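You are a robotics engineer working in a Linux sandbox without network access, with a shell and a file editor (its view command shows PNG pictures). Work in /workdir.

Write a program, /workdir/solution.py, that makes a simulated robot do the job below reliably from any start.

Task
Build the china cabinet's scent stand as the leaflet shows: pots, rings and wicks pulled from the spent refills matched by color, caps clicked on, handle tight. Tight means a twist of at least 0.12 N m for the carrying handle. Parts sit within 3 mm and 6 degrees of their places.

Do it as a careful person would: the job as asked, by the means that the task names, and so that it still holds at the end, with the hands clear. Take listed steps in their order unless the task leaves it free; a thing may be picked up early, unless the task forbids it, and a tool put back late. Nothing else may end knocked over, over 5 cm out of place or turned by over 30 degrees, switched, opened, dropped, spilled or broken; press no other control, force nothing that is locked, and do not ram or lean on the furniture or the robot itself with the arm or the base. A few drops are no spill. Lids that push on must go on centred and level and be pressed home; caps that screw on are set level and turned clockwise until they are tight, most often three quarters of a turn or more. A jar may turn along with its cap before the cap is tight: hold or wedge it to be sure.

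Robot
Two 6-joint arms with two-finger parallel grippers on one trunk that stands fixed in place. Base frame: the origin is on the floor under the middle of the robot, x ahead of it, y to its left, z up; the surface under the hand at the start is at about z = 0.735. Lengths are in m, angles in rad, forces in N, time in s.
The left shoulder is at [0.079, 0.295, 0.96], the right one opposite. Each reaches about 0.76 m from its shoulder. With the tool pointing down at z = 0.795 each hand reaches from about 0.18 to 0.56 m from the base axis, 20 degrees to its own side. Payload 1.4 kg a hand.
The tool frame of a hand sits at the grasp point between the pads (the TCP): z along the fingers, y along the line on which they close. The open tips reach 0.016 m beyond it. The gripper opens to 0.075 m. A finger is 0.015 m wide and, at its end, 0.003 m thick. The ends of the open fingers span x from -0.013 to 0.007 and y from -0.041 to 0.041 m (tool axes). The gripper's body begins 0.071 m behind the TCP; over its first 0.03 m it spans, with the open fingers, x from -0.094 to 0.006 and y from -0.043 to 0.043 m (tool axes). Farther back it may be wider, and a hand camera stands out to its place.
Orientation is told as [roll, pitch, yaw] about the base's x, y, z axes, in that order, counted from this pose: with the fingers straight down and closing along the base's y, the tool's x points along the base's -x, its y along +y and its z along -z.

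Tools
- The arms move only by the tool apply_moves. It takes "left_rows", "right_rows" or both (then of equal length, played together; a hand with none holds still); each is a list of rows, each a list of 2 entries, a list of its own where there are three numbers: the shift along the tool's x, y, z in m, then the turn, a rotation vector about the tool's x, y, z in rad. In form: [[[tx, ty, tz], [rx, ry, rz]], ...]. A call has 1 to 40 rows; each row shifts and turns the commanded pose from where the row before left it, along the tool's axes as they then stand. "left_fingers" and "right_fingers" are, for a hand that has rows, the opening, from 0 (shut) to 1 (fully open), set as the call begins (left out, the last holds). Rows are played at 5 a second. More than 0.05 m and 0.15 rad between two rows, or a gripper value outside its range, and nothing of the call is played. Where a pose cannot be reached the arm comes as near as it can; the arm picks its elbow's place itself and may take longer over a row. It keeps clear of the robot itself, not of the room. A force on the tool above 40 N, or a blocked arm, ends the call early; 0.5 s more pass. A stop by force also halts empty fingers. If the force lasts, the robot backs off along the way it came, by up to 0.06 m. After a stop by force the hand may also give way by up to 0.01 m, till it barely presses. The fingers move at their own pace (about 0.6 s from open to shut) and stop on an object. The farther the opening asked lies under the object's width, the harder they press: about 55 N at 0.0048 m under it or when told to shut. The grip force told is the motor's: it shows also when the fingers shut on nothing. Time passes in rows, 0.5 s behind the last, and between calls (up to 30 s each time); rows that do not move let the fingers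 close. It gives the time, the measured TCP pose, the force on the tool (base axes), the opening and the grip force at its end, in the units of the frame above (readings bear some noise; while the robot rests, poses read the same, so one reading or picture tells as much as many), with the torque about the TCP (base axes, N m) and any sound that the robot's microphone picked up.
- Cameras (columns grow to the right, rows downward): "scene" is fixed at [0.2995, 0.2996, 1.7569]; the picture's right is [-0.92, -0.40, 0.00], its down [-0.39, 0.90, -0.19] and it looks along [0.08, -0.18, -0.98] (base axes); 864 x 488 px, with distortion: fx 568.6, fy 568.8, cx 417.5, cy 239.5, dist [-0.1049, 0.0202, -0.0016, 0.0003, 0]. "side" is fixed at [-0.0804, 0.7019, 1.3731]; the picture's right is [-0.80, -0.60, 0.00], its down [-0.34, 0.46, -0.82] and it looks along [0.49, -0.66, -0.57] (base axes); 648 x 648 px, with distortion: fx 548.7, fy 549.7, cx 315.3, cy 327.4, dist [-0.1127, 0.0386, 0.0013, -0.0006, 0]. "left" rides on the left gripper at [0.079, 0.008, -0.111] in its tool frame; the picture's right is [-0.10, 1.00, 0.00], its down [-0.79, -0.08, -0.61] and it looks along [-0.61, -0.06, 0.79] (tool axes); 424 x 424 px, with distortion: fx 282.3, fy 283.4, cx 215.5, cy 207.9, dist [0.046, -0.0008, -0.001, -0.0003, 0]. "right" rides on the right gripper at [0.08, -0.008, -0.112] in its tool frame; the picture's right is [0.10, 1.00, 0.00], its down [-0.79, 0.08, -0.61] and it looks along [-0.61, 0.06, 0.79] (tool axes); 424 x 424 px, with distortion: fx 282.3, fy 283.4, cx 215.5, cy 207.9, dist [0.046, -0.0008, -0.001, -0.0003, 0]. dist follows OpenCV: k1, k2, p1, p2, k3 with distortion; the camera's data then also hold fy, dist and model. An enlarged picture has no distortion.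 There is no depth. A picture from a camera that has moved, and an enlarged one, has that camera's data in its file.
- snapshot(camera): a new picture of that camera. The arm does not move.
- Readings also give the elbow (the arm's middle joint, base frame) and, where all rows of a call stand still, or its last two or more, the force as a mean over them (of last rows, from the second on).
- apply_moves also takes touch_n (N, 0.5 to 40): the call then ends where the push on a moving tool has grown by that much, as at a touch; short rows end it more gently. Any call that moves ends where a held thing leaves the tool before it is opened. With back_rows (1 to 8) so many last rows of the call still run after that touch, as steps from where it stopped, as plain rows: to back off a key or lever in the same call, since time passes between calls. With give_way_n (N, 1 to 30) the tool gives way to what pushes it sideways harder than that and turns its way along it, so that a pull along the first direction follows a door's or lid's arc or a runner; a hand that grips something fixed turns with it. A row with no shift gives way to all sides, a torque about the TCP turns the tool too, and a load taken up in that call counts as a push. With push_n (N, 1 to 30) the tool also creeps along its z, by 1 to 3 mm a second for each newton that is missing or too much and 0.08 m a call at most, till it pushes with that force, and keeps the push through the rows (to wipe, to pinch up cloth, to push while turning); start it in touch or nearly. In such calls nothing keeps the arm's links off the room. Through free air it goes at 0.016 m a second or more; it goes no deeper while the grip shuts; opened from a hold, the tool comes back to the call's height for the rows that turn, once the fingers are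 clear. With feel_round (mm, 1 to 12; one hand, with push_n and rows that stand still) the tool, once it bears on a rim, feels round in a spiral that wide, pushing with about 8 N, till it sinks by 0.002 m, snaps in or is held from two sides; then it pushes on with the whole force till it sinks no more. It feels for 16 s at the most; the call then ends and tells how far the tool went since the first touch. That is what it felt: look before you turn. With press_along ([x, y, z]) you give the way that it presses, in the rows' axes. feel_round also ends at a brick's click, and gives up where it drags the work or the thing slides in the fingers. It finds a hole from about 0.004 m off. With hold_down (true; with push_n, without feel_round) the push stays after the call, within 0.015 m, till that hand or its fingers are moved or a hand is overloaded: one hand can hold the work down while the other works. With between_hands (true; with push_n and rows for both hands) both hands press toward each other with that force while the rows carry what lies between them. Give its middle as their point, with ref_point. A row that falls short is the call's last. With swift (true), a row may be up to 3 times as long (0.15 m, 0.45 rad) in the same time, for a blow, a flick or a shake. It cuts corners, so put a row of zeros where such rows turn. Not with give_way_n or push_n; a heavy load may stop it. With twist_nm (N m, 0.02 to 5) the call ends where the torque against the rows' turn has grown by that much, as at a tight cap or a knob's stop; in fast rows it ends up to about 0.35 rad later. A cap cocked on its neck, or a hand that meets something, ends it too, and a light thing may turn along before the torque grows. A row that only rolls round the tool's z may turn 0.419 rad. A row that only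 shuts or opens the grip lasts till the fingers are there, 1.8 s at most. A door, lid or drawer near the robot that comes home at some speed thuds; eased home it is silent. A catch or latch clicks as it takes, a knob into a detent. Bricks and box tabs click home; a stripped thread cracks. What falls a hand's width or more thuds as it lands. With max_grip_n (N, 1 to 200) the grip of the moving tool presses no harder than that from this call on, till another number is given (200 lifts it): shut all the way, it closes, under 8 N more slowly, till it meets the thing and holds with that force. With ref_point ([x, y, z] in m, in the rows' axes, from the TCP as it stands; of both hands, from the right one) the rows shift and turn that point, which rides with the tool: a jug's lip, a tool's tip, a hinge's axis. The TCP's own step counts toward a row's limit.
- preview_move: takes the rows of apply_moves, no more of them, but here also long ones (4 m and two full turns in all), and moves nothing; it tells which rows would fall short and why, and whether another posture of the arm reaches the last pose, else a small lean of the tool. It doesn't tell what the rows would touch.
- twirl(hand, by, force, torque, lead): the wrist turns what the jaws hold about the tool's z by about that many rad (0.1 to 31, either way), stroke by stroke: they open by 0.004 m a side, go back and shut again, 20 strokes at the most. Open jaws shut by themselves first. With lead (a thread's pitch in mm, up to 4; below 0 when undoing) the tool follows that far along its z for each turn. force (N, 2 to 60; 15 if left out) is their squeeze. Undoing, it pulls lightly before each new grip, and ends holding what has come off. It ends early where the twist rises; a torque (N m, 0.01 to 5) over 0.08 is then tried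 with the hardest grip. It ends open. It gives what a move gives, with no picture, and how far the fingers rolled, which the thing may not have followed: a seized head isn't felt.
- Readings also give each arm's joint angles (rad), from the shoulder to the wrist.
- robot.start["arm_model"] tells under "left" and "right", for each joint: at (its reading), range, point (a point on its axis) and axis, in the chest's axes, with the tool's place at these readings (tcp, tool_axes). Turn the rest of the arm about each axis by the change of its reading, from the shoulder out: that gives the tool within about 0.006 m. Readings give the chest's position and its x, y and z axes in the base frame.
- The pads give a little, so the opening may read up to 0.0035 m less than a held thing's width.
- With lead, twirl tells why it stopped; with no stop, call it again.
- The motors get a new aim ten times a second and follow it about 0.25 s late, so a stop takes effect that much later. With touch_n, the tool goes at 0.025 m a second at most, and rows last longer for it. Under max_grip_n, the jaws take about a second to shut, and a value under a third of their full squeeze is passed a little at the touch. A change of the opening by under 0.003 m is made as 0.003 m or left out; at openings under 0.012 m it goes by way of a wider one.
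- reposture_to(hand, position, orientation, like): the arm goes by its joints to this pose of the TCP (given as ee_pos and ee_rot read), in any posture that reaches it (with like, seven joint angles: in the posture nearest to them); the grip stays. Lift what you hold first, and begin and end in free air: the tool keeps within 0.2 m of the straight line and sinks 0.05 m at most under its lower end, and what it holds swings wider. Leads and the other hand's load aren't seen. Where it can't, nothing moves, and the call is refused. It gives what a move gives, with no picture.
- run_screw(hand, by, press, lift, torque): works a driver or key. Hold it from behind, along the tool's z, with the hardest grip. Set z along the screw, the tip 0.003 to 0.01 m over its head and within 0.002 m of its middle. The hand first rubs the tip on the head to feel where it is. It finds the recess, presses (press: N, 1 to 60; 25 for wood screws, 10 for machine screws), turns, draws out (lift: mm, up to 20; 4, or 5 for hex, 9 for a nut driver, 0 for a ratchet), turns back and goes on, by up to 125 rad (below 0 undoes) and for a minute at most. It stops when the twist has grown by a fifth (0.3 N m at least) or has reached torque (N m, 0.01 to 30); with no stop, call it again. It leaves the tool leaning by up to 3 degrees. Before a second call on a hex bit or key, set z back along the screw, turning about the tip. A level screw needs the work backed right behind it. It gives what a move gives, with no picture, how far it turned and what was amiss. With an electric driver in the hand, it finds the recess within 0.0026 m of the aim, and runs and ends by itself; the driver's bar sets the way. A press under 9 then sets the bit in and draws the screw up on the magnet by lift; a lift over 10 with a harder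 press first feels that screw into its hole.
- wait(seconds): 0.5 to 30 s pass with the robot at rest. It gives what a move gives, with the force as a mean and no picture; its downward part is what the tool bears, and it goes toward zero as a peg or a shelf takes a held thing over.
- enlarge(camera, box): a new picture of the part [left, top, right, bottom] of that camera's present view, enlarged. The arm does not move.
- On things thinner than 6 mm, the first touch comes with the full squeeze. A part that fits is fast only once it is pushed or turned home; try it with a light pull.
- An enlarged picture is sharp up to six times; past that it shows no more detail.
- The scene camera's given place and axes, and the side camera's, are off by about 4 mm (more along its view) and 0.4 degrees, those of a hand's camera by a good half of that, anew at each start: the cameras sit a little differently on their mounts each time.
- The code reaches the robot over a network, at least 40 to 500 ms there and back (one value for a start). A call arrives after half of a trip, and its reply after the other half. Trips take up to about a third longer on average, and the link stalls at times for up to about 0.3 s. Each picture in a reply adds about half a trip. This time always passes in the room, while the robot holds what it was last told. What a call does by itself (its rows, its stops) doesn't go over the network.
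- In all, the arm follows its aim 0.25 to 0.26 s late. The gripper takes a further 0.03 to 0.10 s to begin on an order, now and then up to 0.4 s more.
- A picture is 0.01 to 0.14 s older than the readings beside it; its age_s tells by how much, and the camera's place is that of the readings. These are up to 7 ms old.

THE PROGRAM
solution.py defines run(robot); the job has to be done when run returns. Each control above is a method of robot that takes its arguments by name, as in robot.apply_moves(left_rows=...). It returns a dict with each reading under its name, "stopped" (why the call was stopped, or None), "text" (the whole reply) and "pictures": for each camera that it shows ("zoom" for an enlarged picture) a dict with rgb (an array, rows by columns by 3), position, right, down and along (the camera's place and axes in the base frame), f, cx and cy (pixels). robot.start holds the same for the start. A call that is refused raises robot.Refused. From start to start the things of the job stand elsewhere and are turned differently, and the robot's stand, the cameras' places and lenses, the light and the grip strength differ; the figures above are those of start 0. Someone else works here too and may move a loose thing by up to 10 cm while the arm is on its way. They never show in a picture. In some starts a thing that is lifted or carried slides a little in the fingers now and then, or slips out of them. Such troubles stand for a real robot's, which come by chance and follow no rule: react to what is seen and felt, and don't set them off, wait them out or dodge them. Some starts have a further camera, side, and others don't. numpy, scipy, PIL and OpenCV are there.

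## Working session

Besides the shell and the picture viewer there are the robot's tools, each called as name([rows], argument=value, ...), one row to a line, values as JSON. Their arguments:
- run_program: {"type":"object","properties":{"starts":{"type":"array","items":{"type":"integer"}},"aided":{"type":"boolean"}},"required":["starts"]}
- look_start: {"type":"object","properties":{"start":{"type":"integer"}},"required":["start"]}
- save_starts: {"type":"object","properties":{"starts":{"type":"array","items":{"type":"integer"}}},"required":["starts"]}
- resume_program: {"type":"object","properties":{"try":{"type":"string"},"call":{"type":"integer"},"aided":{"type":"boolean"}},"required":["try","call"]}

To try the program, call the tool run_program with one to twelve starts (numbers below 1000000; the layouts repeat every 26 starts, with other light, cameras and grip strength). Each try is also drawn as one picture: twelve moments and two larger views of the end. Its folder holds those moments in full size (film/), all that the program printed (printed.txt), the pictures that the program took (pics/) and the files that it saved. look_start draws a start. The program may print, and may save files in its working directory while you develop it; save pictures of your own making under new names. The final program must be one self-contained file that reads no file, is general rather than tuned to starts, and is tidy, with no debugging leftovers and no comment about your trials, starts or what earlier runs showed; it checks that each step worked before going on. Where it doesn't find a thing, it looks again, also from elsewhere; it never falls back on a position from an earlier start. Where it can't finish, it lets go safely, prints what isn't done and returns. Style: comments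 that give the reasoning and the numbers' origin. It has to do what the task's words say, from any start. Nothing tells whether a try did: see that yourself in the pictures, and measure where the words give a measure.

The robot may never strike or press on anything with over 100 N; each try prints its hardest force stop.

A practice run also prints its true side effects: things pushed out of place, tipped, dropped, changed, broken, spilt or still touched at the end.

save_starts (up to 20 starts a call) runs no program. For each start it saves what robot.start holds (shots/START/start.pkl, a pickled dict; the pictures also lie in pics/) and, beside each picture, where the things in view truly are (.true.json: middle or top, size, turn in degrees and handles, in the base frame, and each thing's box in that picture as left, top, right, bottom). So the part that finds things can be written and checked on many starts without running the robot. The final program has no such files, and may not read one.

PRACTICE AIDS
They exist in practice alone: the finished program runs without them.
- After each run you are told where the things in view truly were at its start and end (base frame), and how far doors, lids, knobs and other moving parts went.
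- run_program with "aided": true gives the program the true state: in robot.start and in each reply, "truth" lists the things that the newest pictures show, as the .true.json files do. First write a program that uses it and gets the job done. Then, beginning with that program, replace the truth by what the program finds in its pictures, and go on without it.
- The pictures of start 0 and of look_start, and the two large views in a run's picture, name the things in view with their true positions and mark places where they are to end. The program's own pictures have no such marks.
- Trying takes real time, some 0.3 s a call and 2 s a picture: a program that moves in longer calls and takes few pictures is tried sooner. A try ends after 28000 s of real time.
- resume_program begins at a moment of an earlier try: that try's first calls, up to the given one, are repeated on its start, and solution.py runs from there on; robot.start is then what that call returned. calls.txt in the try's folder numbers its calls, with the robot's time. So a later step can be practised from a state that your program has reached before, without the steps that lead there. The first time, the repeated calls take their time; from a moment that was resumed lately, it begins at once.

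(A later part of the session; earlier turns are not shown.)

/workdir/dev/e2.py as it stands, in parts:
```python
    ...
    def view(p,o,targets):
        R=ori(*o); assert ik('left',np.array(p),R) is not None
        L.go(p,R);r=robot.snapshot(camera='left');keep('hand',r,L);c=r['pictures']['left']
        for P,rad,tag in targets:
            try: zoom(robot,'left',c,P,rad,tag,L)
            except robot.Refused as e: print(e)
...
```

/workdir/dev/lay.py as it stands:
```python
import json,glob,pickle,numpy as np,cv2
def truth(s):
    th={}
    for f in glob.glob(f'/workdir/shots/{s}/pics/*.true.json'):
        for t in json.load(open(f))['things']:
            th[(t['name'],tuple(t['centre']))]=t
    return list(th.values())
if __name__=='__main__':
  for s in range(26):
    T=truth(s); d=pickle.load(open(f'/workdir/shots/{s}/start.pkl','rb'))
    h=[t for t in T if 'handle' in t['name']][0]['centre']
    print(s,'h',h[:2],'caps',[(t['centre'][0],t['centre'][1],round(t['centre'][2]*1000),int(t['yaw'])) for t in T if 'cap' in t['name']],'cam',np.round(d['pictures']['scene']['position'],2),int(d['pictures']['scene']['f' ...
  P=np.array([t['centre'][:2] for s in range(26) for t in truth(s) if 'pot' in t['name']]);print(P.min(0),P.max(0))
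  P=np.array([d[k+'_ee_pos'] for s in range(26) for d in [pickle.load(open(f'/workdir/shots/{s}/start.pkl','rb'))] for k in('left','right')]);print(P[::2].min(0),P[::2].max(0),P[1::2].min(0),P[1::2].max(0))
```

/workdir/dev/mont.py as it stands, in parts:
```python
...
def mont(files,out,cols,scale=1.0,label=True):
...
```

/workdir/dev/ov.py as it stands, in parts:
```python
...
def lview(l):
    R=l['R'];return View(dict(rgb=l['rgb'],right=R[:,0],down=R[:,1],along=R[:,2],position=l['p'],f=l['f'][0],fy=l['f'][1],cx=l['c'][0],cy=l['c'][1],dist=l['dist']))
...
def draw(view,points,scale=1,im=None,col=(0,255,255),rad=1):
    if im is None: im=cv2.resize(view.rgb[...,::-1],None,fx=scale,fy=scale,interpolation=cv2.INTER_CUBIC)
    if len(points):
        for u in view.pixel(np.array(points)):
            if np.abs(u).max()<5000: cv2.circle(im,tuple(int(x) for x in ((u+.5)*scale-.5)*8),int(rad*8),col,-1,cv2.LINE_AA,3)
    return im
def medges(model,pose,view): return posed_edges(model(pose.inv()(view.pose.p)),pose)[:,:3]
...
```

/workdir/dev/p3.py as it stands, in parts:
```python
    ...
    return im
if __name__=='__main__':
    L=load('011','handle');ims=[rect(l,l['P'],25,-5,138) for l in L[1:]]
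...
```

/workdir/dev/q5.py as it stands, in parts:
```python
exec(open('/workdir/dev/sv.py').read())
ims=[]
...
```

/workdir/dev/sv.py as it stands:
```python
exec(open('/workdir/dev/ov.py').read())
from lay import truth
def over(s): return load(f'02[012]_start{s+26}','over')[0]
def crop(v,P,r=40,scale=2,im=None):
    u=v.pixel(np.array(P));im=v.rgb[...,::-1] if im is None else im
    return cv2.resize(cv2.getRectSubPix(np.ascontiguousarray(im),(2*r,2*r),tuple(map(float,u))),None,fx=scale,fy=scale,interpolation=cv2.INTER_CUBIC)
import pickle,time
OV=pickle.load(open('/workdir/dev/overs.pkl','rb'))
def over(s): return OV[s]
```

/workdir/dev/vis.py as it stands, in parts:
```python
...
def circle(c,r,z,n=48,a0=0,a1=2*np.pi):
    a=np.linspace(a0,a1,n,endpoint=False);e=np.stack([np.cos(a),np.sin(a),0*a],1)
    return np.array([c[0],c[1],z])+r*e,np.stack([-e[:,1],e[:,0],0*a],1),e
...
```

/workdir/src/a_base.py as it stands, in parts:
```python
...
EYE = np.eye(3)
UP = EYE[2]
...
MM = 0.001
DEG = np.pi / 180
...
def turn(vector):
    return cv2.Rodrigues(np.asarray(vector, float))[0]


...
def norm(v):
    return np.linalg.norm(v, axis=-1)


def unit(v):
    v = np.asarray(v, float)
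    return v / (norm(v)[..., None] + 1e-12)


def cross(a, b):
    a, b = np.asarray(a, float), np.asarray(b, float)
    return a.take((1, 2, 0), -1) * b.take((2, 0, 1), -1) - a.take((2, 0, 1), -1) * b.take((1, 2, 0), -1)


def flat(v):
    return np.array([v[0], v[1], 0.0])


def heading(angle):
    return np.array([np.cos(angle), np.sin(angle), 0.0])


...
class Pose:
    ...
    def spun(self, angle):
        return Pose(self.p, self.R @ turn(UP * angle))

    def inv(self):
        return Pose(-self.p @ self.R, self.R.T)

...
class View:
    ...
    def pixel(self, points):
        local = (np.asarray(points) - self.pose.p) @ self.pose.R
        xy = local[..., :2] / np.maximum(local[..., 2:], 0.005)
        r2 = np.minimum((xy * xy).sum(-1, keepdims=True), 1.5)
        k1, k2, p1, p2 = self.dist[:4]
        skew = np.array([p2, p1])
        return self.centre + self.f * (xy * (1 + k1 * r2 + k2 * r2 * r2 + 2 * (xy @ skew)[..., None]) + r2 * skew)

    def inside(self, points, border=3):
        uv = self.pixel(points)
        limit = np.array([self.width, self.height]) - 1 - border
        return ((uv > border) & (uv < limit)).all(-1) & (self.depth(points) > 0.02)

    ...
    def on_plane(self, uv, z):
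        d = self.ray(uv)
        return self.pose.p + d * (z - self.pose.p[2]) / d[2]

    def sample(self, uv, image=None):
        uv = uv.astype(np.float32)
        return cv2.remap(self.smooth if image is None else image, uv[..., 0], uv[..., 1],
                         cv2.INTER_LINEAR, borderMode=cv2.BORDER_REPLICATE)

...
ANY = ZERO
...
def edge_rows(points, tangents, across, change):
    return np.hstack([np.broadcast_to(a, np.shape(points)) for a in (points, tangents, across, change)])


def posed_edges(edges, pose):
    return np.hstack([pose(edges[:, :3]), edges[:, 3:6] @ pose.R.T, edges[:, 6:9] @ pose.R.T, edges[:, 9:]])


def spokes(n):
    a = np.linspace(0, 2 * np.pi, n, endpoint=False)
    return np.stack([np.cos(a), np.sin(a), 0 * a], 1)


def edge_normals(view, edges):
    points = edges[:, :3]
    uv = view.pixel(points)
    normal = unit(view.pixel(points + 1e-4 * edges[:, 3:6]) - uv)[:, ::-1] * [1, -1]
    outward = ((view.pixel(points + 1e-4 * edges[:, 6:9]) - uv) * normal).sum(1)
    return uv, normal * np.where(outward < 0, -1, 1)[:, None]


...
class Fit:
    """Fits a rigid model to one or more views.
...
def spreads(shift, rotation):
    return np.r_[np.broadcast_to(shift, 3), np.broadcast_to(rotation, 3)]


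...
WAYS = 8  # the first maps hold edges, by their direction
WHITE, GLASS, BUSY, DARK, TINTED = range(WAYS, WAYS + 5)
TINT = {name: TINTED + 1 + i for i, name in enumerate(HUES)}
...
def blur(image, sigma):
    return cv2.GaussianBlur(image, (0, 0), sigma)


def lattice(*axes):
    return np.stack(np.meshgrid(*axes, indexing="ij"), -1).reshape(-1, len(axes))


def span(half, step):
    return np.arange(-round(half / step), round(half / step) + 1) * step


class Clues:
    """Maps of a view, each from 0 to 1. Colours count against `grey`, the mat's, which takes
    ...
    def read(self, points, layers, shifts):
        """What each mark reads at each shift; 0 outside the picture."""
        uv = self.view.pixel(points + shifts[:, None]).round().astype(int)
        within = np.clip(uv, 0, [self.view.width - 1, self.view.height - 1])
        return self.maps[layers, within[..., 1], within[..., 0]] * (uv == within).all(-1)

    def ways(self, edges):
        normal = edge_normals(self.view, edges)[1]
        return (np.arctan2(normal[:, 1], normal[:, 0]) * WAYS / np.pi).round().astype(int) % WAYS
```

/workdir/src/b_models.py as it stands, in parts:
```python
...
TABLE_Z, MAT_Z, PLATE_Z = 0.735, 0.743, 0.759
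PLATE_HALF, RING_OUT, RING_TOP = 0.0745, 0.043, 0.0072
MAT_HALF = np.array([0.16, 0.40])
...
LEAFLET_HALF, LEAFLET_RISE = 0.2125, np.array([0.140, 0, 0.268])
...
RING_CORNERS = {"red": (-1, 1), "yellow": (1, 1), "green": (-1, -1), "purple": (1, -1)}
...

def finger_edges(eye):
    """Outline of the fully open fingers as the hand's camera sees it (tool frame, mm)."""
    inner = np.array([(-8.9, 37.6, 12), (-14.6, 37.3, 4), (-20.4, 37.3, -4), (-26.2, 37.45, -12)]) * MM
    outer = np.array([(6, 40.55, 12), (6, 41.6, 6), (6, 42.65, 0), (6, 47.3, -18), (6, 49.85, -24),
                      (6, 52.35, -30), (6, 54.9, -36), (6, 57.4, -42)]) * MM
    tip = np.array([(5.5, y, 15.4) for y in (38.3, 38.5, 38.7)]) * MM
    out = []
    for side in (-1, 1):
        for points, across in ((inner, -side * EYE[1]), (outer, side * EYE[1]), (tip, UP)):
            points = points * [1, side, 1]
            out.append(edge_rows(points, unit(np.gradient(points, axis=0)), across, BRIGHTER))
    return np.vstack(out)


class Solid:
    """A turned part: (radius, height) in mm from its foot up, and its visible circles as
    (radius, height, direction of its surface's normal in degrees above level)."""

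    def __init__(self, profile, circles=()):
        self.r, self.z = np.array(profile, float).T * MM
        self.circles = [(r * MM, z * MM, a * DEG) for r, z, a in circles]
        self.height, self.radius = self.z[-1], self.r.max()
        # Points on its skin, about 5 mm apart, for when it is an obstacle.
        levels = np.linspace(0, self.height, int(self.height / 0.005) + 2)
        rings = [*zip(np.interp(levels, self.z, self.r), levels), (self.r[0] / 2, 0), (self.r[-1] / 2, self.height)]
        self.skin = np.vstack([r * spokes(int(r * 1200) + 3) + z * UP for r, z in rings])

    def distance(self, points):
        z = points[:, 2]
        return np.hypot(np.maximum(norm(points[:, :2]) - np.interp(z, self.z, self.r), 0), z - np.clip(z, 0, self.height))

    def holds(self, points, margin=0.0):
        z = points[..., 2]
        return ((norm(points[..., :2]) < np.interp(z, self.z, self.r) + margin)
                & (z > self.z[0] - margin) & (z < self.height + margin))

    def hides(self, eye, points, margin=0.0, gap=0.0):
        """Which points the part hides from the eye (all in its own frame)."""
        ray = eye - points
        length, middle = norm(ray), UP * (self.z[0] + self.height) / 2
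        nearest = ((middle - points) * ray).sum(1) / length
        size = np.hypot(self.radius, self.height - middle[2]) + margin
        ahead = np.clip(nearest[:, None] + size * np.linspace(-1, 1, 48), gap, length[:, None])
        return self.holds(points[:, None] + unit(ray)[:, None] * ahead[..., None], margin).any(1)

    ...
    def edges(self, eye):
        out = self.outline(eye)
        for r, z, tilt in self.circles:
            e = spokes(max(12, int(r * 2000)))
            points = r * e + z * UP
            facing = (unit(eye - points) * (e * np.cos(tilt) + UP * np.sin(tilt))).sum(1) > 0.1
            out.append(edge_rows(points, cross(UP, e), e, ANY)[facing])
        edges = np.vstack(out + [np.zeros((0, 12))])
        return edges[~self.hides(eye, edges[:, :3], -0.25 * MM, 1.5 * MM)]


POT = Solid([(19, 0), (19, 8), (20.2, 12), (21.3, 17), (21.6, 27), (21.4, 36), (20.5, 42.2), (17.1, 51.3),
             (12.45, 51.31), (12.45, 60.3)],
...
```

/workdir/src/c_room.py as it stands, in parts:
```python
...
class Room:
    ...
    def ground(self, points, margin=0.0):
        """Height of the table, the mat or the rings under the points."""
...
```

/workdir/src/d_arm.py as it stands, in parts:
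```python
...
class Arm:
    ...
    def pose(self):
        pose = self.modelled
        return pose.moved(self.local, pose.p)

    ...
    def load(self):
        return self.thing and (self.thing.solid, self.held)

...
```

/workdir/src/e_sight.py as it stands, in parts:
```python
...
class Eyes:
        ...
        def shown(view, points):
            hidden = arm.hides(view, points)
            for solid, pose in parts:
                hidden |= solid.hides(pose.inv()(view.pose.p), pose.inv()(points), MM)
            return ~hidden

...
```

View /workdir/pics/m1.png

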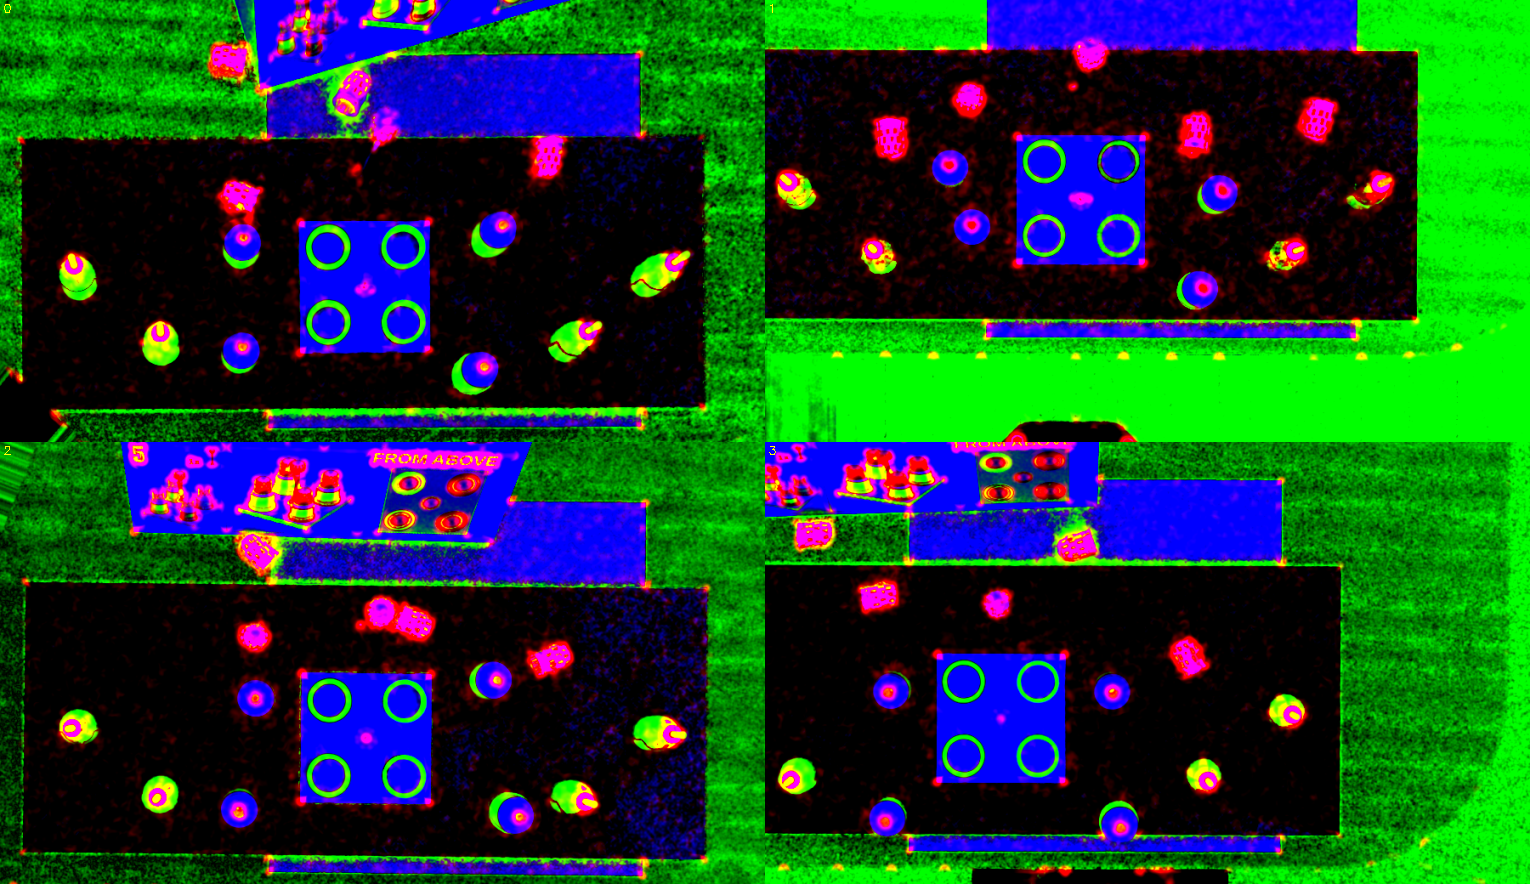

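```bash
cd /workdir && python3 - <<'E'
a=open('src/a_base.py').read()
a=a[:a.index("    def ways(self, edges):")]+'''    def rate(self, marks, pose, shifts, shown=None):
        """How well a model matches at each shift, from 0 to 1. marks(eye) gives groups of
        (weight, map, points) or (weight, None, edges); a weight below 0 asks for absence."""
        total, weights = np.zeros(len(shifts)), 1e-6
        for weight, layers, rows in marks(pose.inv()(self.view.pose.p)):
            if layers is None:
                rows = posed_edges(rows, pose)
                normal = edge_normals(self.view, rows)[1]
                points, layers = rows[:, :3], (np.arctan2(normal[:, 1], normal[:, 0]) * WAYS / np.pi).round() % WAYS
            else:
                points = pose(rows)
            seen = self.view.inside(points + shifts.mean(0)) & (shown(self.view, points) if shown and len(points) else True)
            if seen.any():
                weight *= min(seen.sum() / 8, 1)  # a glimpse counts for less
                layers = np.broadcast_to(layers, seen.shape)[seen].astype(int)
                total += weight * self.read(points[seen], layers, shifts).mean(1) - min(weight, 0)
                weights += abs(weight)
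        return total / weights

    def search(self, marks, poses, shifts, shown=None):
        """The best match among all these poses at all these shifts, as (score, pose)."""
        scores = np.array([self.rate(marks, pose, shifts, shown) for pose in poses])
        i, k = np.unravel_index(scores.argmax(), scores.shape)
        return scores[i, k], poses[i] + shifts[k]
'''
open('src/a_base.py','w').write(a)

b=open('src/b_models.py').read()
b=b.replace('''def finger_edges(eye):''','''def stand_marks(eye):
    return [(1, TINT[colour], np.r_[corner, 0] * RING_OUT + 0.0225 * spokes(8) + RING_TOP * UP)
            for colour, corner in RING_CORNERS.items()]


def border(*corners, spacing=0.012):
    """Straight edges from corner to corner."""
    corners = np.array(corners, float)
    return np.vstack([edge_rows(np.linspace(a, b, int(norm(b - a) / spacing) + 2)[1:-1], unit(b - a), cross(b - a, UP), ANY)
                      for a, b in zip(corners, corners[1:])])


def mat_edges(eye):
    return border(*(np.r_[MAT_HALF * corner, 0] for corner in ((1, 1), (-1, 1), (-1, -1), (1, -1), (1, 1))), spacing=0.025)


def leaflet_edges(eye):
    """Its lower half; the top is often out of the picture."""
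    end = LEAFLET_HALF * EYE[1]
    return border(end + LEAFLET_RISE / 2, end, -end, LEAFLET_RISE / 2 - end)


def leaflet_marks(eye):
    margin = [share * LEAFLET_RISE + [0, y, 0] for share in (0.08, 0.25, 0.4) for y in np.linspace(-0.2, 0.2, 6)]
    return [(3, None, leaflet_edges(eye)), (1, WHITE, np.array(margin))]


def finger_edges(eye):''')
i=b.index('class Solid:');j=b.index('    def distance(self, points):')
b=b[:i]+'''class Solid:
    """A turned part, in mm: its profile as (radius, height) from its foot up; its visible circles
    as (radius, height, direction of the surface's normal in degrees above level); and what it
    looks like, as zones of (weight, map, from height, to height)."""

    def __init__(self, profile, circles=(), zones=()):
        self.r, self.z = np.array(profile, float).T * MM
        self.circles = [(r * MM, z * MM, a * DEG) for r, z, a in circles]
        self.zones, self.height, self.radius = zones, self.z[-1], self.r.max()
        # Points on its skin, about 5 mm apart, and their normals.
        knots = np.c_[np.r_[0, self.r, 0], np.r_[0, self.z, self.height]]
        length = np.r_[0, np.cumsum(norm(np.diff(knots, axis=0)))]
        skin, normals = [], []
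        for at in (np.arange(int(length[-1] / 0.0045)) + 0.5) * length[-1] / int(length[-1] / 0.0045):
            i = np.searchsorted(length, at) - 1
            dr, dz = unit(knots[i + 1] - knots[i])
            r, z = knots[i] + (at - length[i]) * np.array([dr, dz])
            e = spokes(int(r * 1200) + 3)
            skin.append(r * e + z * UP)
            normals.append(dz * e - dr * UP)
        self.skin, self.normals = np.vstack(skin), np.vstack(normals)

'''+b[j:]
b=b.replace("e = spokes(max(12, int(r * 2000)))","e = spokes(max(12, int(r * 2500)))")
i=b.index('POT = Solid')
b=b[:i].rstrip()+'''

    def marks(self, eye):
        skin = self.skin[(unit(eye - self.skin) * self.normals).sum(1) > 0.3]
        skin = skin[~self.hides(eye, skin, -0.25 * MM, 1.5 * MM)]
        return [(3, None, self.edges(eye))] + [(weight, layer, skin[(skin[:, 2] >= low * MM) & (skin[:, 2] <= high * MM)])
                                               for weight, layer, low, high in self.zones]


POT = Solid([(19, 0), (19, 8), (20.2, 12), (21.3, 17), (21.6, 27), (21.4, 36), (20.5, 42.2), (17.1, 51.3),
             (12.45, 51.31), (12.45, 60.3)],
            [(19, 0, 0), (19, 8.1, 0), (20.5, 42.2, 0), (17.1, 51.3, 60), (12.45, 51.3, 40), (12.45, 60.3, 90),
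             (7.5, 60.3, 90)], [(1, TINTED, 9, 41), (2, WHITE, 43, 61), (-1, BUSY, 43, 52)])
FLASK = [(18.5, 0), (20.7, 3), (20.7, 30), (19.3, 36), (16, 41), (12, 45), (9.6, 49), (9.6, 61)]
FLASK_ZONES = [(1, GLASS, 0, 45), (-1, WHITE, 0, 45), (1, WHITE, 60.9, 61.1)]
BOTTLE = Solid(FLASK, [(9.6, 61, 90), (3.7, 61, 90)], FLASK_ZONES)
REFILL = Solid(FLASK + [(3.5, 61.01), (3.5, 85)], [(9.6, 61, 90), (3.5, 85, 90)], FLASK_ZONES + [(2, TINTED, 63, 86)])
WICK = Solid([(3.5, 0), (3.5, 80)], [(3.5, 80, 90), (3.5, 0, 0)], [(2, TINTED, 57, 81), (1, WHITE, 0, 53)])
STUD = Solid([(11.5, 0), (11.5, 2), (2.5, 2.01), (2.5, 15)])
CAP = Solid([(16.5, 0), (16.5, 2), (15.7, 4), (15.7, 24), (14.8, 31), (12, 37), (7, 41), (1, 42)], [(16.5, 0, -30)],
            [(3, BUSY, 0, 42)])
HANDLE = Solid([(11, 0), (11, 2.5), (8.5, 8), (7, 13), (5.5, 25), (4.2, 45), (5, 60), (5.9, 86), (4, 92.5), (6.5, 98),
                (13, 104), (14.3, 108), (14.3, 120), (12, 125), (6.5, 129), (1, 130)], [(11, 0, 0)],
               [(2, BUSY, 100, 130), (1, WHITE, 118, 130)])
'''
open('src/b_models.py','w').write(b)
E
cat > dev/q6.py <<'E'
exec(open('/workdir/dev/sv.py').read())
def fixtures(v):
    P=lattice(np.arange(.28,.58,.01),span(.33,.01),[MAT_Z]);grey=np.median(v.sample(v.pixel(P)[None])[0],0)
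    c=Clues(v,grey,4)
    t=time.time()
    sc,st=c.search(stand_marks,[Pose([.45,0,PLATE_Z]).spun(a) for a in np.arange(0,360,6)*DEG],lattice(span(.2,.006),span(.3,.006),[0]))
    f=Fit(v,stand_edges,st,spreads([.01,.01,1e-5],[1e-5,1e-5,.1]),(5,3,2,2));t1=time.time()
    sm,mat=c.search(lambda e:[(1,None,mat_edges(e))],[Pose(f.pose.p*[1,1,0]+UP*MAT_Z).spun(a) for a in span(10,1)*DEG],lattice(span(.1,.006),span(.2,.006),[0]))
    fm=Fit(v,mat_edges,mat,spreads([.01,.01,1e-5],[1e-5,1e-5,.1]),(5,3,2,2));t2=time.time()
    sl,lf=c.search(leaflet_marks,[Pose([.74,0,TABLE_Z]).spun(a) for a in span(40,2)*DEG],lattice(span(.18,.006),span(.35,.008),[0]))
    fl=Fit(v,leaflet_edges,lf,spreads([.01,.01,1e-5],[1e-5,1e-5,.1]),(6,4,3,2));t3=time.time()
    yaw=lambda P:round(np.arctan2(P.R[1,0],P.R[0,0])/DEG,1)
    print('stand',round(sc,2),round(f.share,2),f.pose.p[:2],yaw(f.pose),'mat',round(sm,2),round(fm.share,2),(fm.pose.p-f.pose.p)[:2],yaw(fm.pose),'leaf',round(sl,2),round(fl.share,2),fl.pose.p[:2],yaw(fl.pose),np.round([t1-t,t2-t1,t3-t2],1))
    return grey,f.pose,fm.pose,fl.pose
if __name__=='__main__':
    ims=[];F={}
    for s in range(26):
        v=lview(over(s));print(s,end=' ');F[s]=g,st,mat,lf=fixtures(v);F[s]=g,[(P.p,P.R) for P in(st,mat,lf)]
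        im=draw(v,medges(leaflet_edges,lf,v),rad=4);im=draw(v,medges(mat_edges,mat,v),im=im,rad=4);ims.append(im[:,100:1100])
    pickle.dump(F,open('/workdir/dev/fix.pkl','wb'))
    mont(ims,'/workdir/pics/m1.png',7,0.26)
E
python3 dev/q6.py
```

```text
0 stand 0.91 0.92 [0.4284 0.133 ] -0.3 mat 0.86 0.81 [0.0198 0.0012] -0.3 leaf 0.92 0.86 [0.7062 0.1289] -2.2 [1.4 0.5 1.8]
1 stand 0.88 1.0 [0.4361 0.0971] -0.1 mat 0.86 0.61 [0.0184 0.0027] -0.2 leaf 0.87 0.81 [0.8137 0.1598] -5.9 [1.4 0.4 1.8]
2 stand 0.62 0.95 [ 0.4361 -0.0516] -0.0 mat 0.91 0.86 [ 0.0196 -0.    ] -0.1 leaf 0.94 0.88 [ 0.7219 -0.0958] 11.0 [1.4 0.5 1.7]
3 stand 0.66 0.94 [0.4216 0.05  ] -0.5 mat 0.86 0.78 [0.0203 0.0005] -0.6 leaf 0.89 0.85 [0.6511 0.1181] 4.9 [1.4 0.5 1.8]
4 stand 0.73 0.86 [ 0.4226 -0.0085] -0.5 mat 0.86 0.7 [0.0202 0.0021] -0.7 leaf 0.9 0.75 [0.662  0.0504] -0.7 [1.4 0.5 1.9]
5 stand 0.94 0.72 [0.4368 0.0485] -0.4 mat 0.82 0.56 [ 0.0174 -0.0049] -0.4 leaf 0.91 0.58 [0.7489 0.022 ] -15.4 [1.4 0.5 1.7]
6 stand 1.0 0.91 [0.4327 0.0967] -0.3 mat 0.88 0.86 [0.0201 0.0004] -0.2 leaf 0.94 0.86 [0.7402 0.0368] 12.3 [1.3 0.4 1.8]
7 stand 0.85 0.8 [0.4388 0.1461] -0.0 mat 0.84 0.65 [0.0205 0.0023] -0.0 leaf 0.87 0.95 [0.6736 0.2503] 1.6 [1.3 0.4 1.7]
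8 stand 0.98 0.96 [0.4305 0.0463] -0.1 mat 0.91 0.89 [0.0205 0.0002] -0.1 leaf 0.89 0.83 [ 0.6759 -0.0893] 0.8 [1.4 0.5 1.8]
9 stand 0.77 0.84 [0.479  0.0389] -0.1 mat 0.9 0.69 [ 0.0186 -0.0005] 0.0 leaf 0.89 0.88 [0.795 0.005] 12.6 [1.3 0.5 1.8]
10 stand 0.6 1.0 [0.4467 0.1424] -0.1 mat 0.87 0.91 [ 0.0207 -0.0003] -0.1 leaf 0.83 0.66 [0.6894 0.2421] 2.4 [1.4 0.5 1.8]
11 stand 0.59 0.98 [0.4222 0.0916] -0.1 mat 0.89 0.72 [ 0.0198 -0.0009] -0.1 leaf 0.92 0.59 [0.7115 0.0937] -10.7 [1.3 0.5 1.9]
12 stand 0.99 0.79 [0.3739 0.0009] 0.3 mat 0.83 0.62 [ 0.0217 -0.0017] 0.3 leaf 0.87 0.83 [ 0.6834 -0.1179] 0.9 [1.4 0.5 1.8]
13 stand 0.67 0.97 [0.533  0.0503] -0.1 mat 0.9 0.62 [ 0.019  -0.0018] -0.2 leaf 0.85 0.65 [0.8433 0.1792] -10.7 [1.4 0.5 1.8]
14 stand 0.94 0.86 [0.426 0.1  ] 0.1 mat 0.88 0.7 [0.0205 0.0001] 0.1 leaf 0.9 0.59 [0.6727 0.1547] 5.2 [1.4 0.5 1.8]
15 stand 0.76 0.88 [0.4782 0.0521] 0.5 mat 0.89 0.6 [0.0186 0.0012] 0.3 leaf 0.9 0.86 [ 0.7743 -0.0849] 18.3 [1.4 0.5 1.9]
16 stand 0.87 0.85 [0.427  0.1517] -0.2 mat 0.84 0.53 [ 0.019  -0.0009] -0.4 leaf 0.87 0.85 [0.6985 0.2816] -11.3 [1.4 0.5 1.8]
17 stand 0.92 0.97 [0.4305 0.0988] 0.1 mat 0.85 0.84 [ 0.0209 -0.0003] 0.1 leaf 0.89 0.66 [0.6915 0.066 ] 16.7 [1.4 0.5 1.8]
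18 stand 0.96 0.86 [ 0.4293 -0.0059] 0.2 mat 0.88 0.7 [ 0.0196 -0.0017] 0.2 leaf 0.92 0.9 [ 0.7278 -0.0894] 16.0 [1.4 0.5 1.8]
19 stand 0.88 0.89 [0.48   0.0989] 0.4 mat 0.9 0.59 [ 0.0186 -0.0023] 0.3 leaf 0.92 0.8 [0.7731 0.1616] -7.2 [1.4 0.5 1.9]
20 stand 0.65 0.97 [0.4764 0.0517] 0.5 mat 0.84 0.64 [0.0205 0.0011] 0.4 leaf 0.86 0.75 [0.6947 0.1134] 0.8 [1.4 0.5 1.9]
21 stand 0.85 0.88 [0.4303 0.1053] 0.1 mat 0.84 0.56 [ 0.0194 -0.0016] 0.0 leaf 0.88 0.75 [0.7262 0.122 ] 11.7 [1.4 0.5 1.9]
22 stand 0.99 0.99 [0.434  0.0954] -0.2 mat 0.86 0.8 [0.0202 0.0001] -0.1 leaf 0.94 0.8 [ 0.7444 -0.0008] -0.5 [1.5 0.5 1.8]
23 stand 0.89 0.89 [0.4284 0.0959] 0.3 mat 0.86 0.73 [ 0.0215 -0.002 ] 0.2 leaf 0.88 0.49 [0.7331 0.1169] -19.3 [1.5 0.5 1.8]
24 stand 0.78 0.98 [0.4753 0.149 ] 0.3 mat 0.91 0.8 [0.019  0.0003] 0.2 leaf 0.88 0.85 [0.7455 0.1809] -7.8 [1.5 0.5 1.9]
25 stand 1.0 0.85 [0.4879 0.0483] 0.1 mat 0.89 0.7 [ 0.0193 -0.0013] 0.1 leaf 0.91 0.78 [0.7737 0.0647] 9.5 [1.5 0.5 1.9]
```

View /workdir/pics/m1.png

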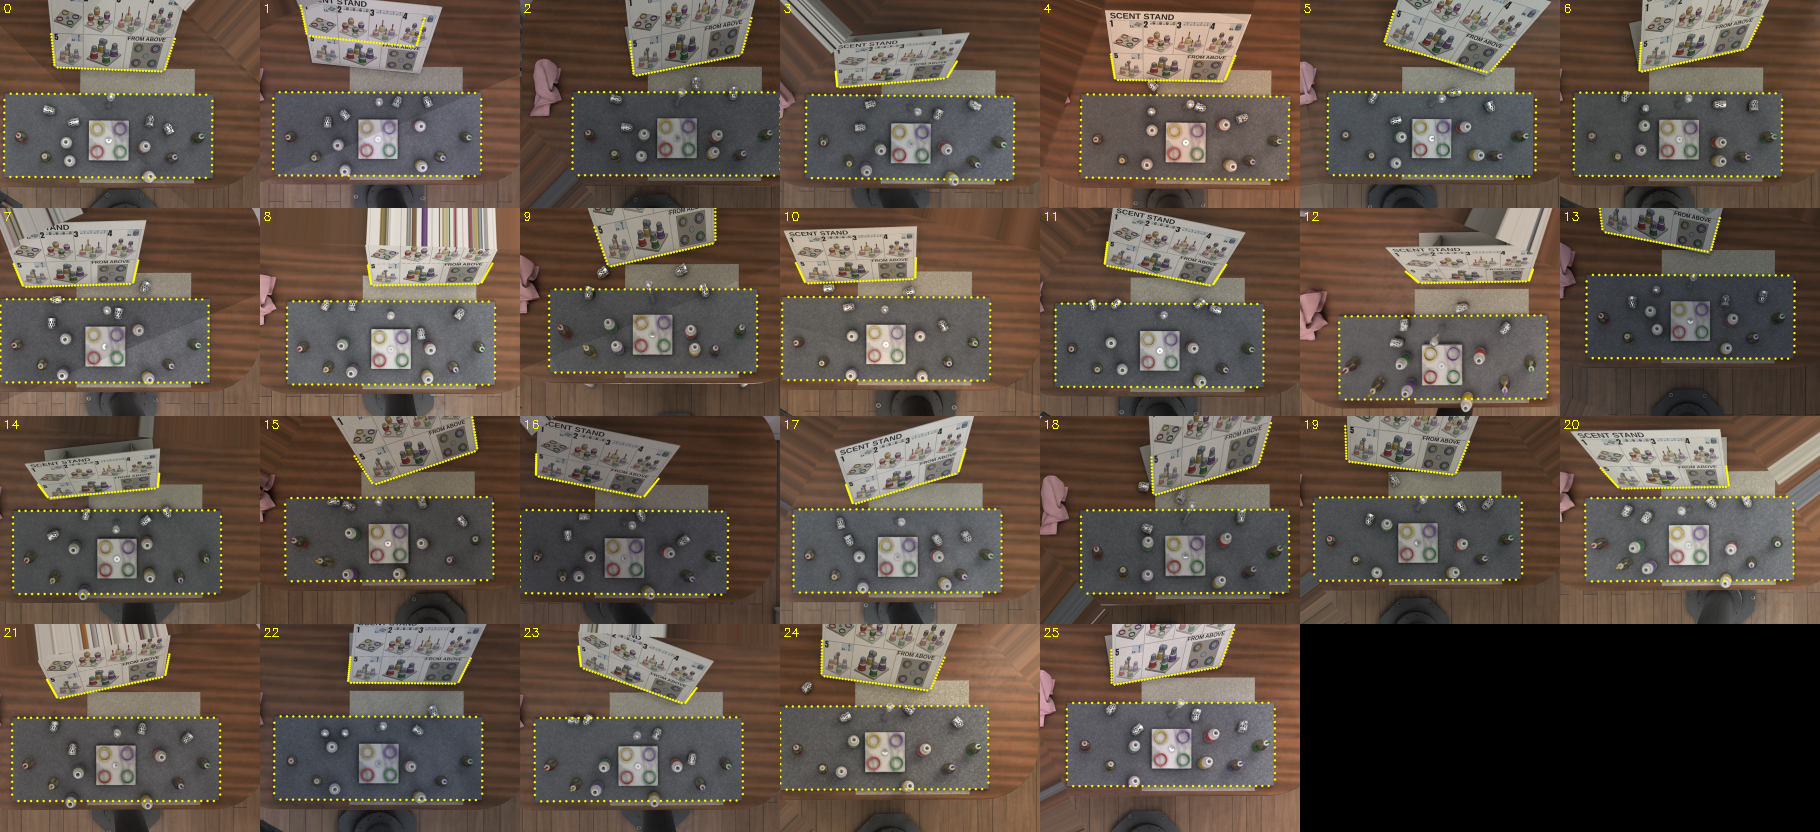

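```bash
cd /workdir && python3 - <<'E'
b=open('src/b_models.py').read()
i=b.index('def leaflet_marks');j=b.index('def finger_edges')
b=b[:i]+'''def leaflet_marks(eye):
    """A white sheet, with nothing printed in front of its lower edge."""
    face = np.array([share * LEAFLET_RISE + [0, y, 0] for share in (0.08, 0.25, 0.4) for y in span(0.2, 0.08)])
    front = lattice([-0.012, -0.03], span(0.2, 0.03), [0])
    return [(6, None, leaflet_edges(eye)), (2, WHITE, face), (-1, WHITE, front), (-2, BUSY, front)]


'''+b[j:]
open('src/b_models.py','w').write(b)
E
python3 dev/q6.py | awk '{print $1,$(NF-9),$(NF-8),$(NF-7),$(NF-6),$(NF-5),$(NF-4),$(NF-3)}' | tr '\n' ';'
cat > dev/q7.py <<'E'
exec(open('/workdir/dev/sv.py').read())
FIX=pickle.load(open('/workdir/dev/fix.pkl','rb'))
def room_for(s):
    g,P=FIX[s];r=Room();r.stand,r.mat,r.leaflet=[Pose(*p) for p in P];return g,r
def lying(solid,middle,yaw):
    R=turn(UP*yaw)@turn([0,np.pi/2,0]);return Pose(middle+UP*solid.radius-R[:,2]*solid.height/2,R)
def spots(c,room):
    v=c.view;m=blur(c.maps[BUSY],4);out=[]
    while m.max()>0.5:
        y,x=np.unravel_index(m.argmax(),m.shape);cv2.circle(m,(int(x),int(y)),14,0,-1)
        p=v.on_plane((x,y),0.77);l=room.leaflet.inv()(v.on_plane((x,y),TABLE_Z))
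        if (np.abs(room.stand.inv()(v.on_plane((x,y),PLATE_Z))[:2])<0.05).all() or (l[0]>0 and abs(l[1])<0.22+0.6*l[0]) or not(0.2<p[0]<0.82 and abs(p[1])<0.6): continue
        out.append((x,y))
    return out
def truths(s):
    l=over(s);T=list(l['truth'])
    for t in truth(s):
        if not any(t['name']==e['name'] and norm(np.subtract(t['centre'],e['centre']))<0.04 for e in T): T.append(t)
    for t in T:
        if 'cap' in t['name']: t['yaw0']=min((e for e in truth(s) if 'cap' in e['name']),key=lambda e:norm(np.subtract(t['centre'],e['centre'])))['yaw']
    return T
def offset(s,room):
    h=[t for t in truths(s) if 'handle' in t['name']][0]['centre'];return flat(room.stand.p+[.135,0,0]-h)
if __name__=='__main__':
  R=[]
  for s in range(26):
    v=lview(over(s));g,room=room_for(s);c=Clues(v,g,1);t0=time.time();S=spots(c,room);off=offset(s,room);T=[t for t in truths(s) if 'wick' not in t['name']]
    sh=lattice(span(.01,.002),span(.01,.002),[0])
    for uv in S:
        res={}
        for k,solid,h in(('pot',POT,.06),('refill',REFILL,.061),('cap',CAP,.035),('handle',HANDLE,.12)):
            p=v.on_plane(uv,MAT_Z+h);p[2]=MAT_Z
            res[k]=c.search(solid.marks,[Pose(p)],sh)
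        p=v.on_plane(uv,MAT_Z+.016);p[2]=room.ground(p)
        res['lying']=c.search(CAP.marks,[lying(CAP,p,a) for a in np.arange(0,360,15)*DEG],sh)
        for k,(sc,P) in res.items():
            solid=dict(pot=POT,refill=REFILL,cap=CAP,handle=HANDLE,lying=CAP)[k];mid=P(UP*(0.03 if k=='refill' else solid.height/2))
            t=min(T,key=lambda t:norm((mid-off-t['centre'])[:2]));d=norm((mid-off-t['centre'])[:2])
            kind='lying' if 'cap' in t['name'] and t['tilt']>45 else [n for n in('pot','refill','cap','handle') if n in t['name']][0]
            dy=(np.arctan2(P.z[1],P.z[0])/DEG-t.get('yaw0',0)+180)%360-180
            R.append((s,k,sc,kind,T.index(t),d,dy,uv))
    print(s,len(S),round(time.time()-t0,1),end='; ')
  pickle.dump(R,open('/tmp/R.pkl','wb'))
E
python3 dev/q7.py; cat > dev/q8.py <<'E'
import pickle,numpy as np
R=pickle.load(open('/tmp/R.pkl','rb'))
for k in('pot','refill','cap','handle','lying'):
    good={}
    for r in R:
        if r[1]==k==r[3] and r[5]<0.012 and r[2]>good.get((r[0],r[4]),(0,0,0))[2]: good[r[0],r[4]]=r
    g=sorted(good.values(),key=lambda r:r[2])
    print(k,len(g),'low',[(r[0],round(r[2],2)) for r in g[:4]],'med',round(g[len(g)//2][2],2),'maxd',np.round(sorted(r[5] for r in g)[-3:],4))
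    b=sorted([r for r in R if r[1]==k and not(r[3]==k and r[5]<0.025)],key=lambda r:-r[2]);print('   false',[(r[0],round(r[2],2),r[3],round(r[5],3)) for r in b[:6]])
    if k=='lying': print(sorted(round(r[6]) for r in g))
E
python3 dev/q8.py | sed 's/np.float64//g'
```

```text
0 -0.3 leaf 0.83 0.86 [0.7062 0.1289] -2.2;1 -0.2 leaf 0.82 0.8 [0.7098 0.1459] -5.8;2 leaf 0.85 0.76 [ 0.7214 -0.0933] 11.0;3 leaf 0.82 0.85 [0.6511 0.1181] 4.9 [1.4;4 leaf 0.83 0.88 [0.6596 0.0515] -1.6 [1.4;5 0.85 0.58 [0.7489 0.022 ] -15.4 [1.4;6 leaf 0.9 0.86 [0.7402 0.0368] 12.3 [1.3;7 leaf 0.83 0.95 [0.6736 0.2503] 1.6 [1.3;8 0.8 0.63 [ 0.679 -0.0896] 2.0 [1.4;9 0.0 leaf 0.86 0.88 [0.795 0.005] 12.6;10 -0.1 leaf 0.82 0.51 [0.6323 0.0315] 0.1;11 -0.1 leaf 0.84 0.83 [0.7095 0.0944] -11.6;12 leaf 0.85 0.83 [ 0.6834 -0.1179] 0.9;13 -0.2 leaf 0.81 0.65 [0.8433 0.1792] -10.7;14 0.1 leaf 0.83 0.83 [0.6695 0.1537] 6.5;15 leaf 0.86 0.81 [ 0.7759 -0.0899] 18.3;16 -0.4 leaf 0.82 0.85 [0.6985 0.2816] -11.3;17 0.1 leaf 0.85 0.8 [0.6895 0.0659] 15.8;18 leaf 0.87 0.9 [ 0.7278 -0.0894] 16.0;19 leaf 0.84 0.8 [0.7731 0.1616] -7.2 [1.5;20 leaf 0.81 0.47 [0.6965 0.112 ] 1.7;21 leaf 0.86 0.75 [0.7262 0.122 ] 11.7;22 0.94 0.8 [ 0.7444 -0.0008] -0.5 [1.5;23 leaf 0.84 0.49 [0.7331 0.1169] -19.3 [1.4;24 leaf 0.8 0.85 [0.7455 0.1809] -7.8 [1.4;25 leaf 0.87 0.78 [0.7737 0.0647] 9.5 [1.3;Traceback (most recent call last):
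  File "/workdir/dev/q7.py", line 39, in <module>
    kind='lying' if 'cap' in t['name'] and t['tilt']>45 else [n for n in('pot','refill','cap','handle') if n in t['name']][0]
                                                             ~~~~~~~~~~~~~~~~~~~~~~~~~~~~~~~~~~~~~~~~~~~~~~~~~~~~~~~~~~~~~^^^
IndexError: list index out of range
Traceback (most recent call last):
  File "/workdir/dev/q8.py", line 2, in <module>
    R=pickle.load(open('/tmp/R.pkl','rb'))
                  ~~~~^^^^^^^^^^^^^^^^^^^
FileNotFoundError: [Errno 2] No such file or directory: '/tmp/R.pkl'
```

```bash
cd /workdir && python3 - <<'E'
b=open('src/b_models.py').read()
i=b.index('def leaflet_marks');j=b.index('def finger_edges')
b=b[:i]+'''def leaflet_marks(eye):
    """A white sheet with drawings on it, and none in front of its lower edge."""
    face = np.array([share * LEAFLET_RISE + [0, y, 0] for share in (0.12, 0.22, 0.32) for y in span(0.18, 0.03)])
    front = lattice([-0.012, -0.03], span(0.2, 0.03), [0])
    return [(6, None, leaflet_edges(eye)), (1, WHITE, face), (3, BUSY, face), (-1, WHITE, front), (-2, BUSY, front)]


'''+b[j:]
open('src/b_models.py','w').write(b)
E
python3 dev/q6.py | sed 's/ stand.*leaf//; s/\[1\..*//' | tr '\n' ';'; sed -i "s/if 'wick' not in t\['name'\]\]/if 'wick' not in t['name'] and 'stand' not in t['name']]/" dev/q7.py; python3 -c "
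import sys;sys.path.insert(0,'dev')
from lay import truth
print({t['name'] for s in range(26) for t in truth(s)})"; python3 dev/q7.py;python3 dev/q8.py | sed 's/np.float64//g'
```

```text
0 0.84 0.86 [0.7062 0.1289] -2.2 ;1 0.84 0.8 [0.7098 0.1459] -5.8 ;2 0.84 0.88 [ 0.7219 -0.0958] 11.0 ;3 0.84 0.85 [0.6511 0.1181] 4.9 ;4 0.84 0.75 [0.662  0.0504] -0.7 ;5 0.86 0.58 [0.7489 0.022 ] -15.4 ;6 0.88 0.86 [0.7402 0.0368] 12.3 ;7 0.84 0.95 [0.6736 0.2503] 1.6 ;8 0.82 0.63 [ 0.679  -0.0896] 2.0 ;9 0.84 0.88 [0.795 0.005] 12.6 ;10 0.78 0.66 [0.6894 0.2421] 2.4 ;11 0.85 0.83 [0.7095 0.0944] -11.6 ;12 0.86 0.83 [ 0.6834 -0.1179] 0.9 ;13 0.82 0.65 [0.8433 0.1792] -10.7 ;14 0.84 0.83 [0.6695 0.1537] 6.5 ;15 0.85 0.81 [ 0.7759 -0.0899] 18.3 ;16 0.84 0.85 [0.6985 0.2816] -11.3 ;17 0.84 0.8 [0.6895 0.0659] 15.8 ;18 0.83 0.9 [ 0.7278 -0.0894] 16.0 ;19 0.84 0.8 [0.7731 0.1616] -7.2 ;20 0.81 0.78 [0.6947 0.1185] 0.8 ;21 0.87 0.75 [0.7262 0.122 ] 11.7 ;22 0.9 0.8 [ 0.7444 -0.0008] -0.5 ;23 0.86 0.49 [0.7331 0.1169] -19.3 ;24 0.81 0.85 [0.7455 0.1809] -7.8 ;25 0.85 0.78 [0.7737 0.0647] 9.5 ;{'purple wick', 'pine refill bottle', 'carrying handle', 'purple scent pot', 'lemon refill bottle', 'grey baize board', 'lilac refill bottle', 'green wick', 'green scent pot', 'yellow scent pot', 'yellow wick', 'marble scent stand', 'red wick', 'pierced cap', 'red scent pot', 'cherry refill bottle'}
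0 113 10.4; 1 119 10.4; 2 164 14.7; 3 90 8.2; 4 100 9.0; 5 109 10.7; 6 102 9.9; 7 118 11.3; 8 116 10.7; 9 132 14.0; 10 95 10.1; 11 109 11.3; 12 107 12.7; 13 128 12.6; 14 106 11.0; 15 150 14.0; 16 106 9.8; 17 92 8.2; 18 115 10.9; 19 122 10.9; 20 102 9.0; 21 113 10.2; 22 84 7.7; Traceback (most recent call last):
  File "/workdir/dev/q7.py", line 39, in <module>
    kind='lying' if 'cap' in t['name'] and t['tilt']>45 else [n for n in('pot','refill','cap','handle') if n in t['name']][0]
                                                             ~~~~~~~~~~~~~~~~~~~~~~~~~~~~~~~~~~~~~~~~~~~~~~~~~~~~~~~~~~~~~^^^
IndexError: list index out of range
Traceback (most recent call last):
  File "/workdir/dev/q8.py", line 2, in <module>
    R=pickle.load(open('/tmp/R.pkl','rb'))
                  ~~~~^^^^^^^^^^^^^^^^^^^
FileNotFoundError: [Errno 2] No such file or directory: '/tmp/R.pkl'
```

```bash
cd /workdir && sed -i "s/and 'stand' not in t\['name'\]\]/and 'stand' not in t['name'] and 'board' not in t['name']]/; s/blur(c.maps\[BUSY\],4)/blur(c.maps[BUSY],6)/; s/(int(x),int(y)),14,0/(int(x),int(y)),22,0/; s/span(.01,.002),span(.01,.002)/span(.012,.002),span(.012,.002)/; s/m.max()>0.5/m.max()>0.55/" dev/q7.py; python3 dev/q7.py;python3 dev/q8.py | sed 's/np.float64//g'
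```

```text
0 37 4.1; 1 29 3.1; 2 59 6.6; 3 24 2.5; 4 31 3.2; 5 30 3.3; 6 33 3.5; 7 34 3.3; 8 36 3.5; 9 47 5.0; 10 30 3.1; 11 36 3.4; 12 35 3.7; 13 37 3.7; 14 33 3.5; 15 43 4.6; 16 27 2.9; 17 23 2.4; 18 31 3.5; 19 39 4.3; 20 30 3.2; 21 33 3.4; 22 26 2.6; 23 30 3.0; 24 35 3.7; 25 36 3.8; pot 104 low [(24, (0.73)), (7, (0.75)), (1, (0.8)), (8, (0.8))] med 0.85 maxd [0.003  0.003  0.0033]
   false [(5, (0.6), 'refill', (0.007)), (22, (0.58), 'refill', (0.002)), (22, (0.58), 'refill', (0.002)), (22, (0.57), 'cap', (0.003)), (6, (0.57), 'refill', (0.003)), (22, (0.56), 'cap', (0.003))]
refill 95 low [(24, (0.73)), (24, (0.75)), (13, (0.75)), (24, (0.83))] med 0.88 maxd [0.0043 0.0047 0.005 ]
   false [(11, (0.92), 'pot', (0.098)), (18, (0.92), 'refill', (0.121)), (21, (0.91), 'refill', (0.122)), (23, (0.91), 'lying', (0.098)), (4, (0.89), 'refill', (0.125)), (2, (0.88), 'pot', (0.098))]
cap 5 low [(6, (0.88)), (22, (0.89)), (22, (0.91)), (4, (0.94))] med 0.91 maxd [0.0017 0.0026 0.0028]
   false [(6, (0.94), 'lying', (0.006)), (16, (0.94), 'lying', (0.005)), (20, (0.94), 'lying', (0.003)), (11, (0.94), 'lying', (0.007)), (4, (0.94), 'lying', (0.004)), (7, (0.94), 'handle', (0.008))]
handle 26 low [(12, (0.55)), (6, (0.62)), (24, (0.64)), (20, (0.65))] med 0.76 maxd [0.0023 0.0027 0.0053]
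   false [(11, (0.92), 'lying', (0.003)), (4, (0.91), 'cap', (0.007)), (4, (0.9), 'cap', (0.006)), (22, (0.9), 'cap', (0.006)), (16, (0.9), 'lying', (0.018)), (4, (0.89), 'cap', (0.003))]
lying 99 low [(18, (0.64)), (12, (0.81)), (12, (0.82)), (15, (0.82))] med 0.88 maxd [0.0078 0.0085 0.009 ]
   false [(2, (0.85), 'refill', (0.388)), (2, (0.83), 'refill', (0.384)), (2, (0.81), 'refill', (0.408)), (2, (0.8), 'refill', (0.407)), (4, (0.77), 'handle', (0.02)), (13, (0.75), 'cap', (0.001))]
[-169, -168, -117, -108, -102, -97, -91, -86, -84, -82, -79, -8, -8, -7, -7, -7, -6, -6, -6, -5, -5, -5, -5, -5, -4, -4, -4, -3, -3, -3, -3, -3, -3, -1, -1, -1, -1, 0, 0, 0, 0, 0, 0, 1, 1, 1, 1, 1, 1, 2, 2, 2, 2, 2, 2, 2, 2, 3, 3, 3, 3, 4, 4, 4, 4, 5, 5, 6, 6, 6, 6, 7, 7, 8, 8, 8, 9, 81, 81, 84, 85, 85, 85, 86, 87, 87, 88, 89, 90, 90, 91, 94, 95, 96, 97, 97, 99, 173, 177]
```

```bash
cd /workdir && cat > dev/q9.py <<'E'
exec(open('/workdir/dev/q7.py').read().split("if __name__")[0])
A=[];ims=[]
zs=np.arange(-12,54.1,.5)*MM;ls=np.arange(-27,27.1,.5)*MM
for s in range(26):
    v=lview(over(s));g,room=room_for(s);c=Clues(v,g,1);off=offset(s,room)
    log=np.log((v.smooth+6)/(g+6)).mean(2).astype(np.float32);gx,gy=[cv2.Sobel(log,-1,*o,scale=1/8) for o in((1,0),(0,1))]
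    for t in truths(s):
        if 'cap' in t['name'] and t['tilt']>45:
            mid=np.array(t['centre'])+off;ax=heading(t['yaw0']*DEG);view=unit(v.pose.p-mid);lat=unit(cross(view,ax));up=cross(ax,lat)
            Z,L=np.meshgrid(zs,ls);r=np.interp(Z,CAP.z,CAP.r);H=np.sqrt(np.maximum(r*r-L*L,0))
            P=mid+(Z-.021)[...,None]*ax+L[...,None]*lat+H[...,None]*up;uv=v.pixel(P)
            d=unit(v.pixel(mid+.01*ax)-v.pixel(mid));X,Y=v.sample(uv,gx),v.sample(uv,gy)
            ga,gl=X*d[0]+Y*d[1],X*d[1]-Y*d[0];w=int(round(np.arctan2(d[1],d[0])*8/np.pi))%8
            A.append([v.sample(uv,log)/1.2+.2,np.abs(ga)*6,np.abs(gl)*6,v.sample(uv,c.maps[w]),v.sample(uv,c.maps[(w+4)%8]),v.sample(uv,c.maps[BUSY]),v.sample(uv,c.maps[DARK]),ga*6+.5])
            ims.append(v.sample(uv,v.rgb)[...,::-1].copy())
M=np.mean(A,0)
mont([cv2.applyColorMap(np.clip(m*255,0,255).astype(np.uint8),cv2.COLORMAP_TURBO) for m in M],'/tmp/a.png',8,1.5)
mont(ims[::2][:48],'/tmp/b.png',12,1)
a,b=cv2.imread('/tmp/a.png'),cv2.imread('/tmp/b.png');w=min(a.shape[1],b.shape[1]);cv2.imwrite('/workdir/pics/m1.png',np.vstack([a[:,:w],b[:,:w]]))
E
python3 dev/q9.py
```

```text
(no output)
```

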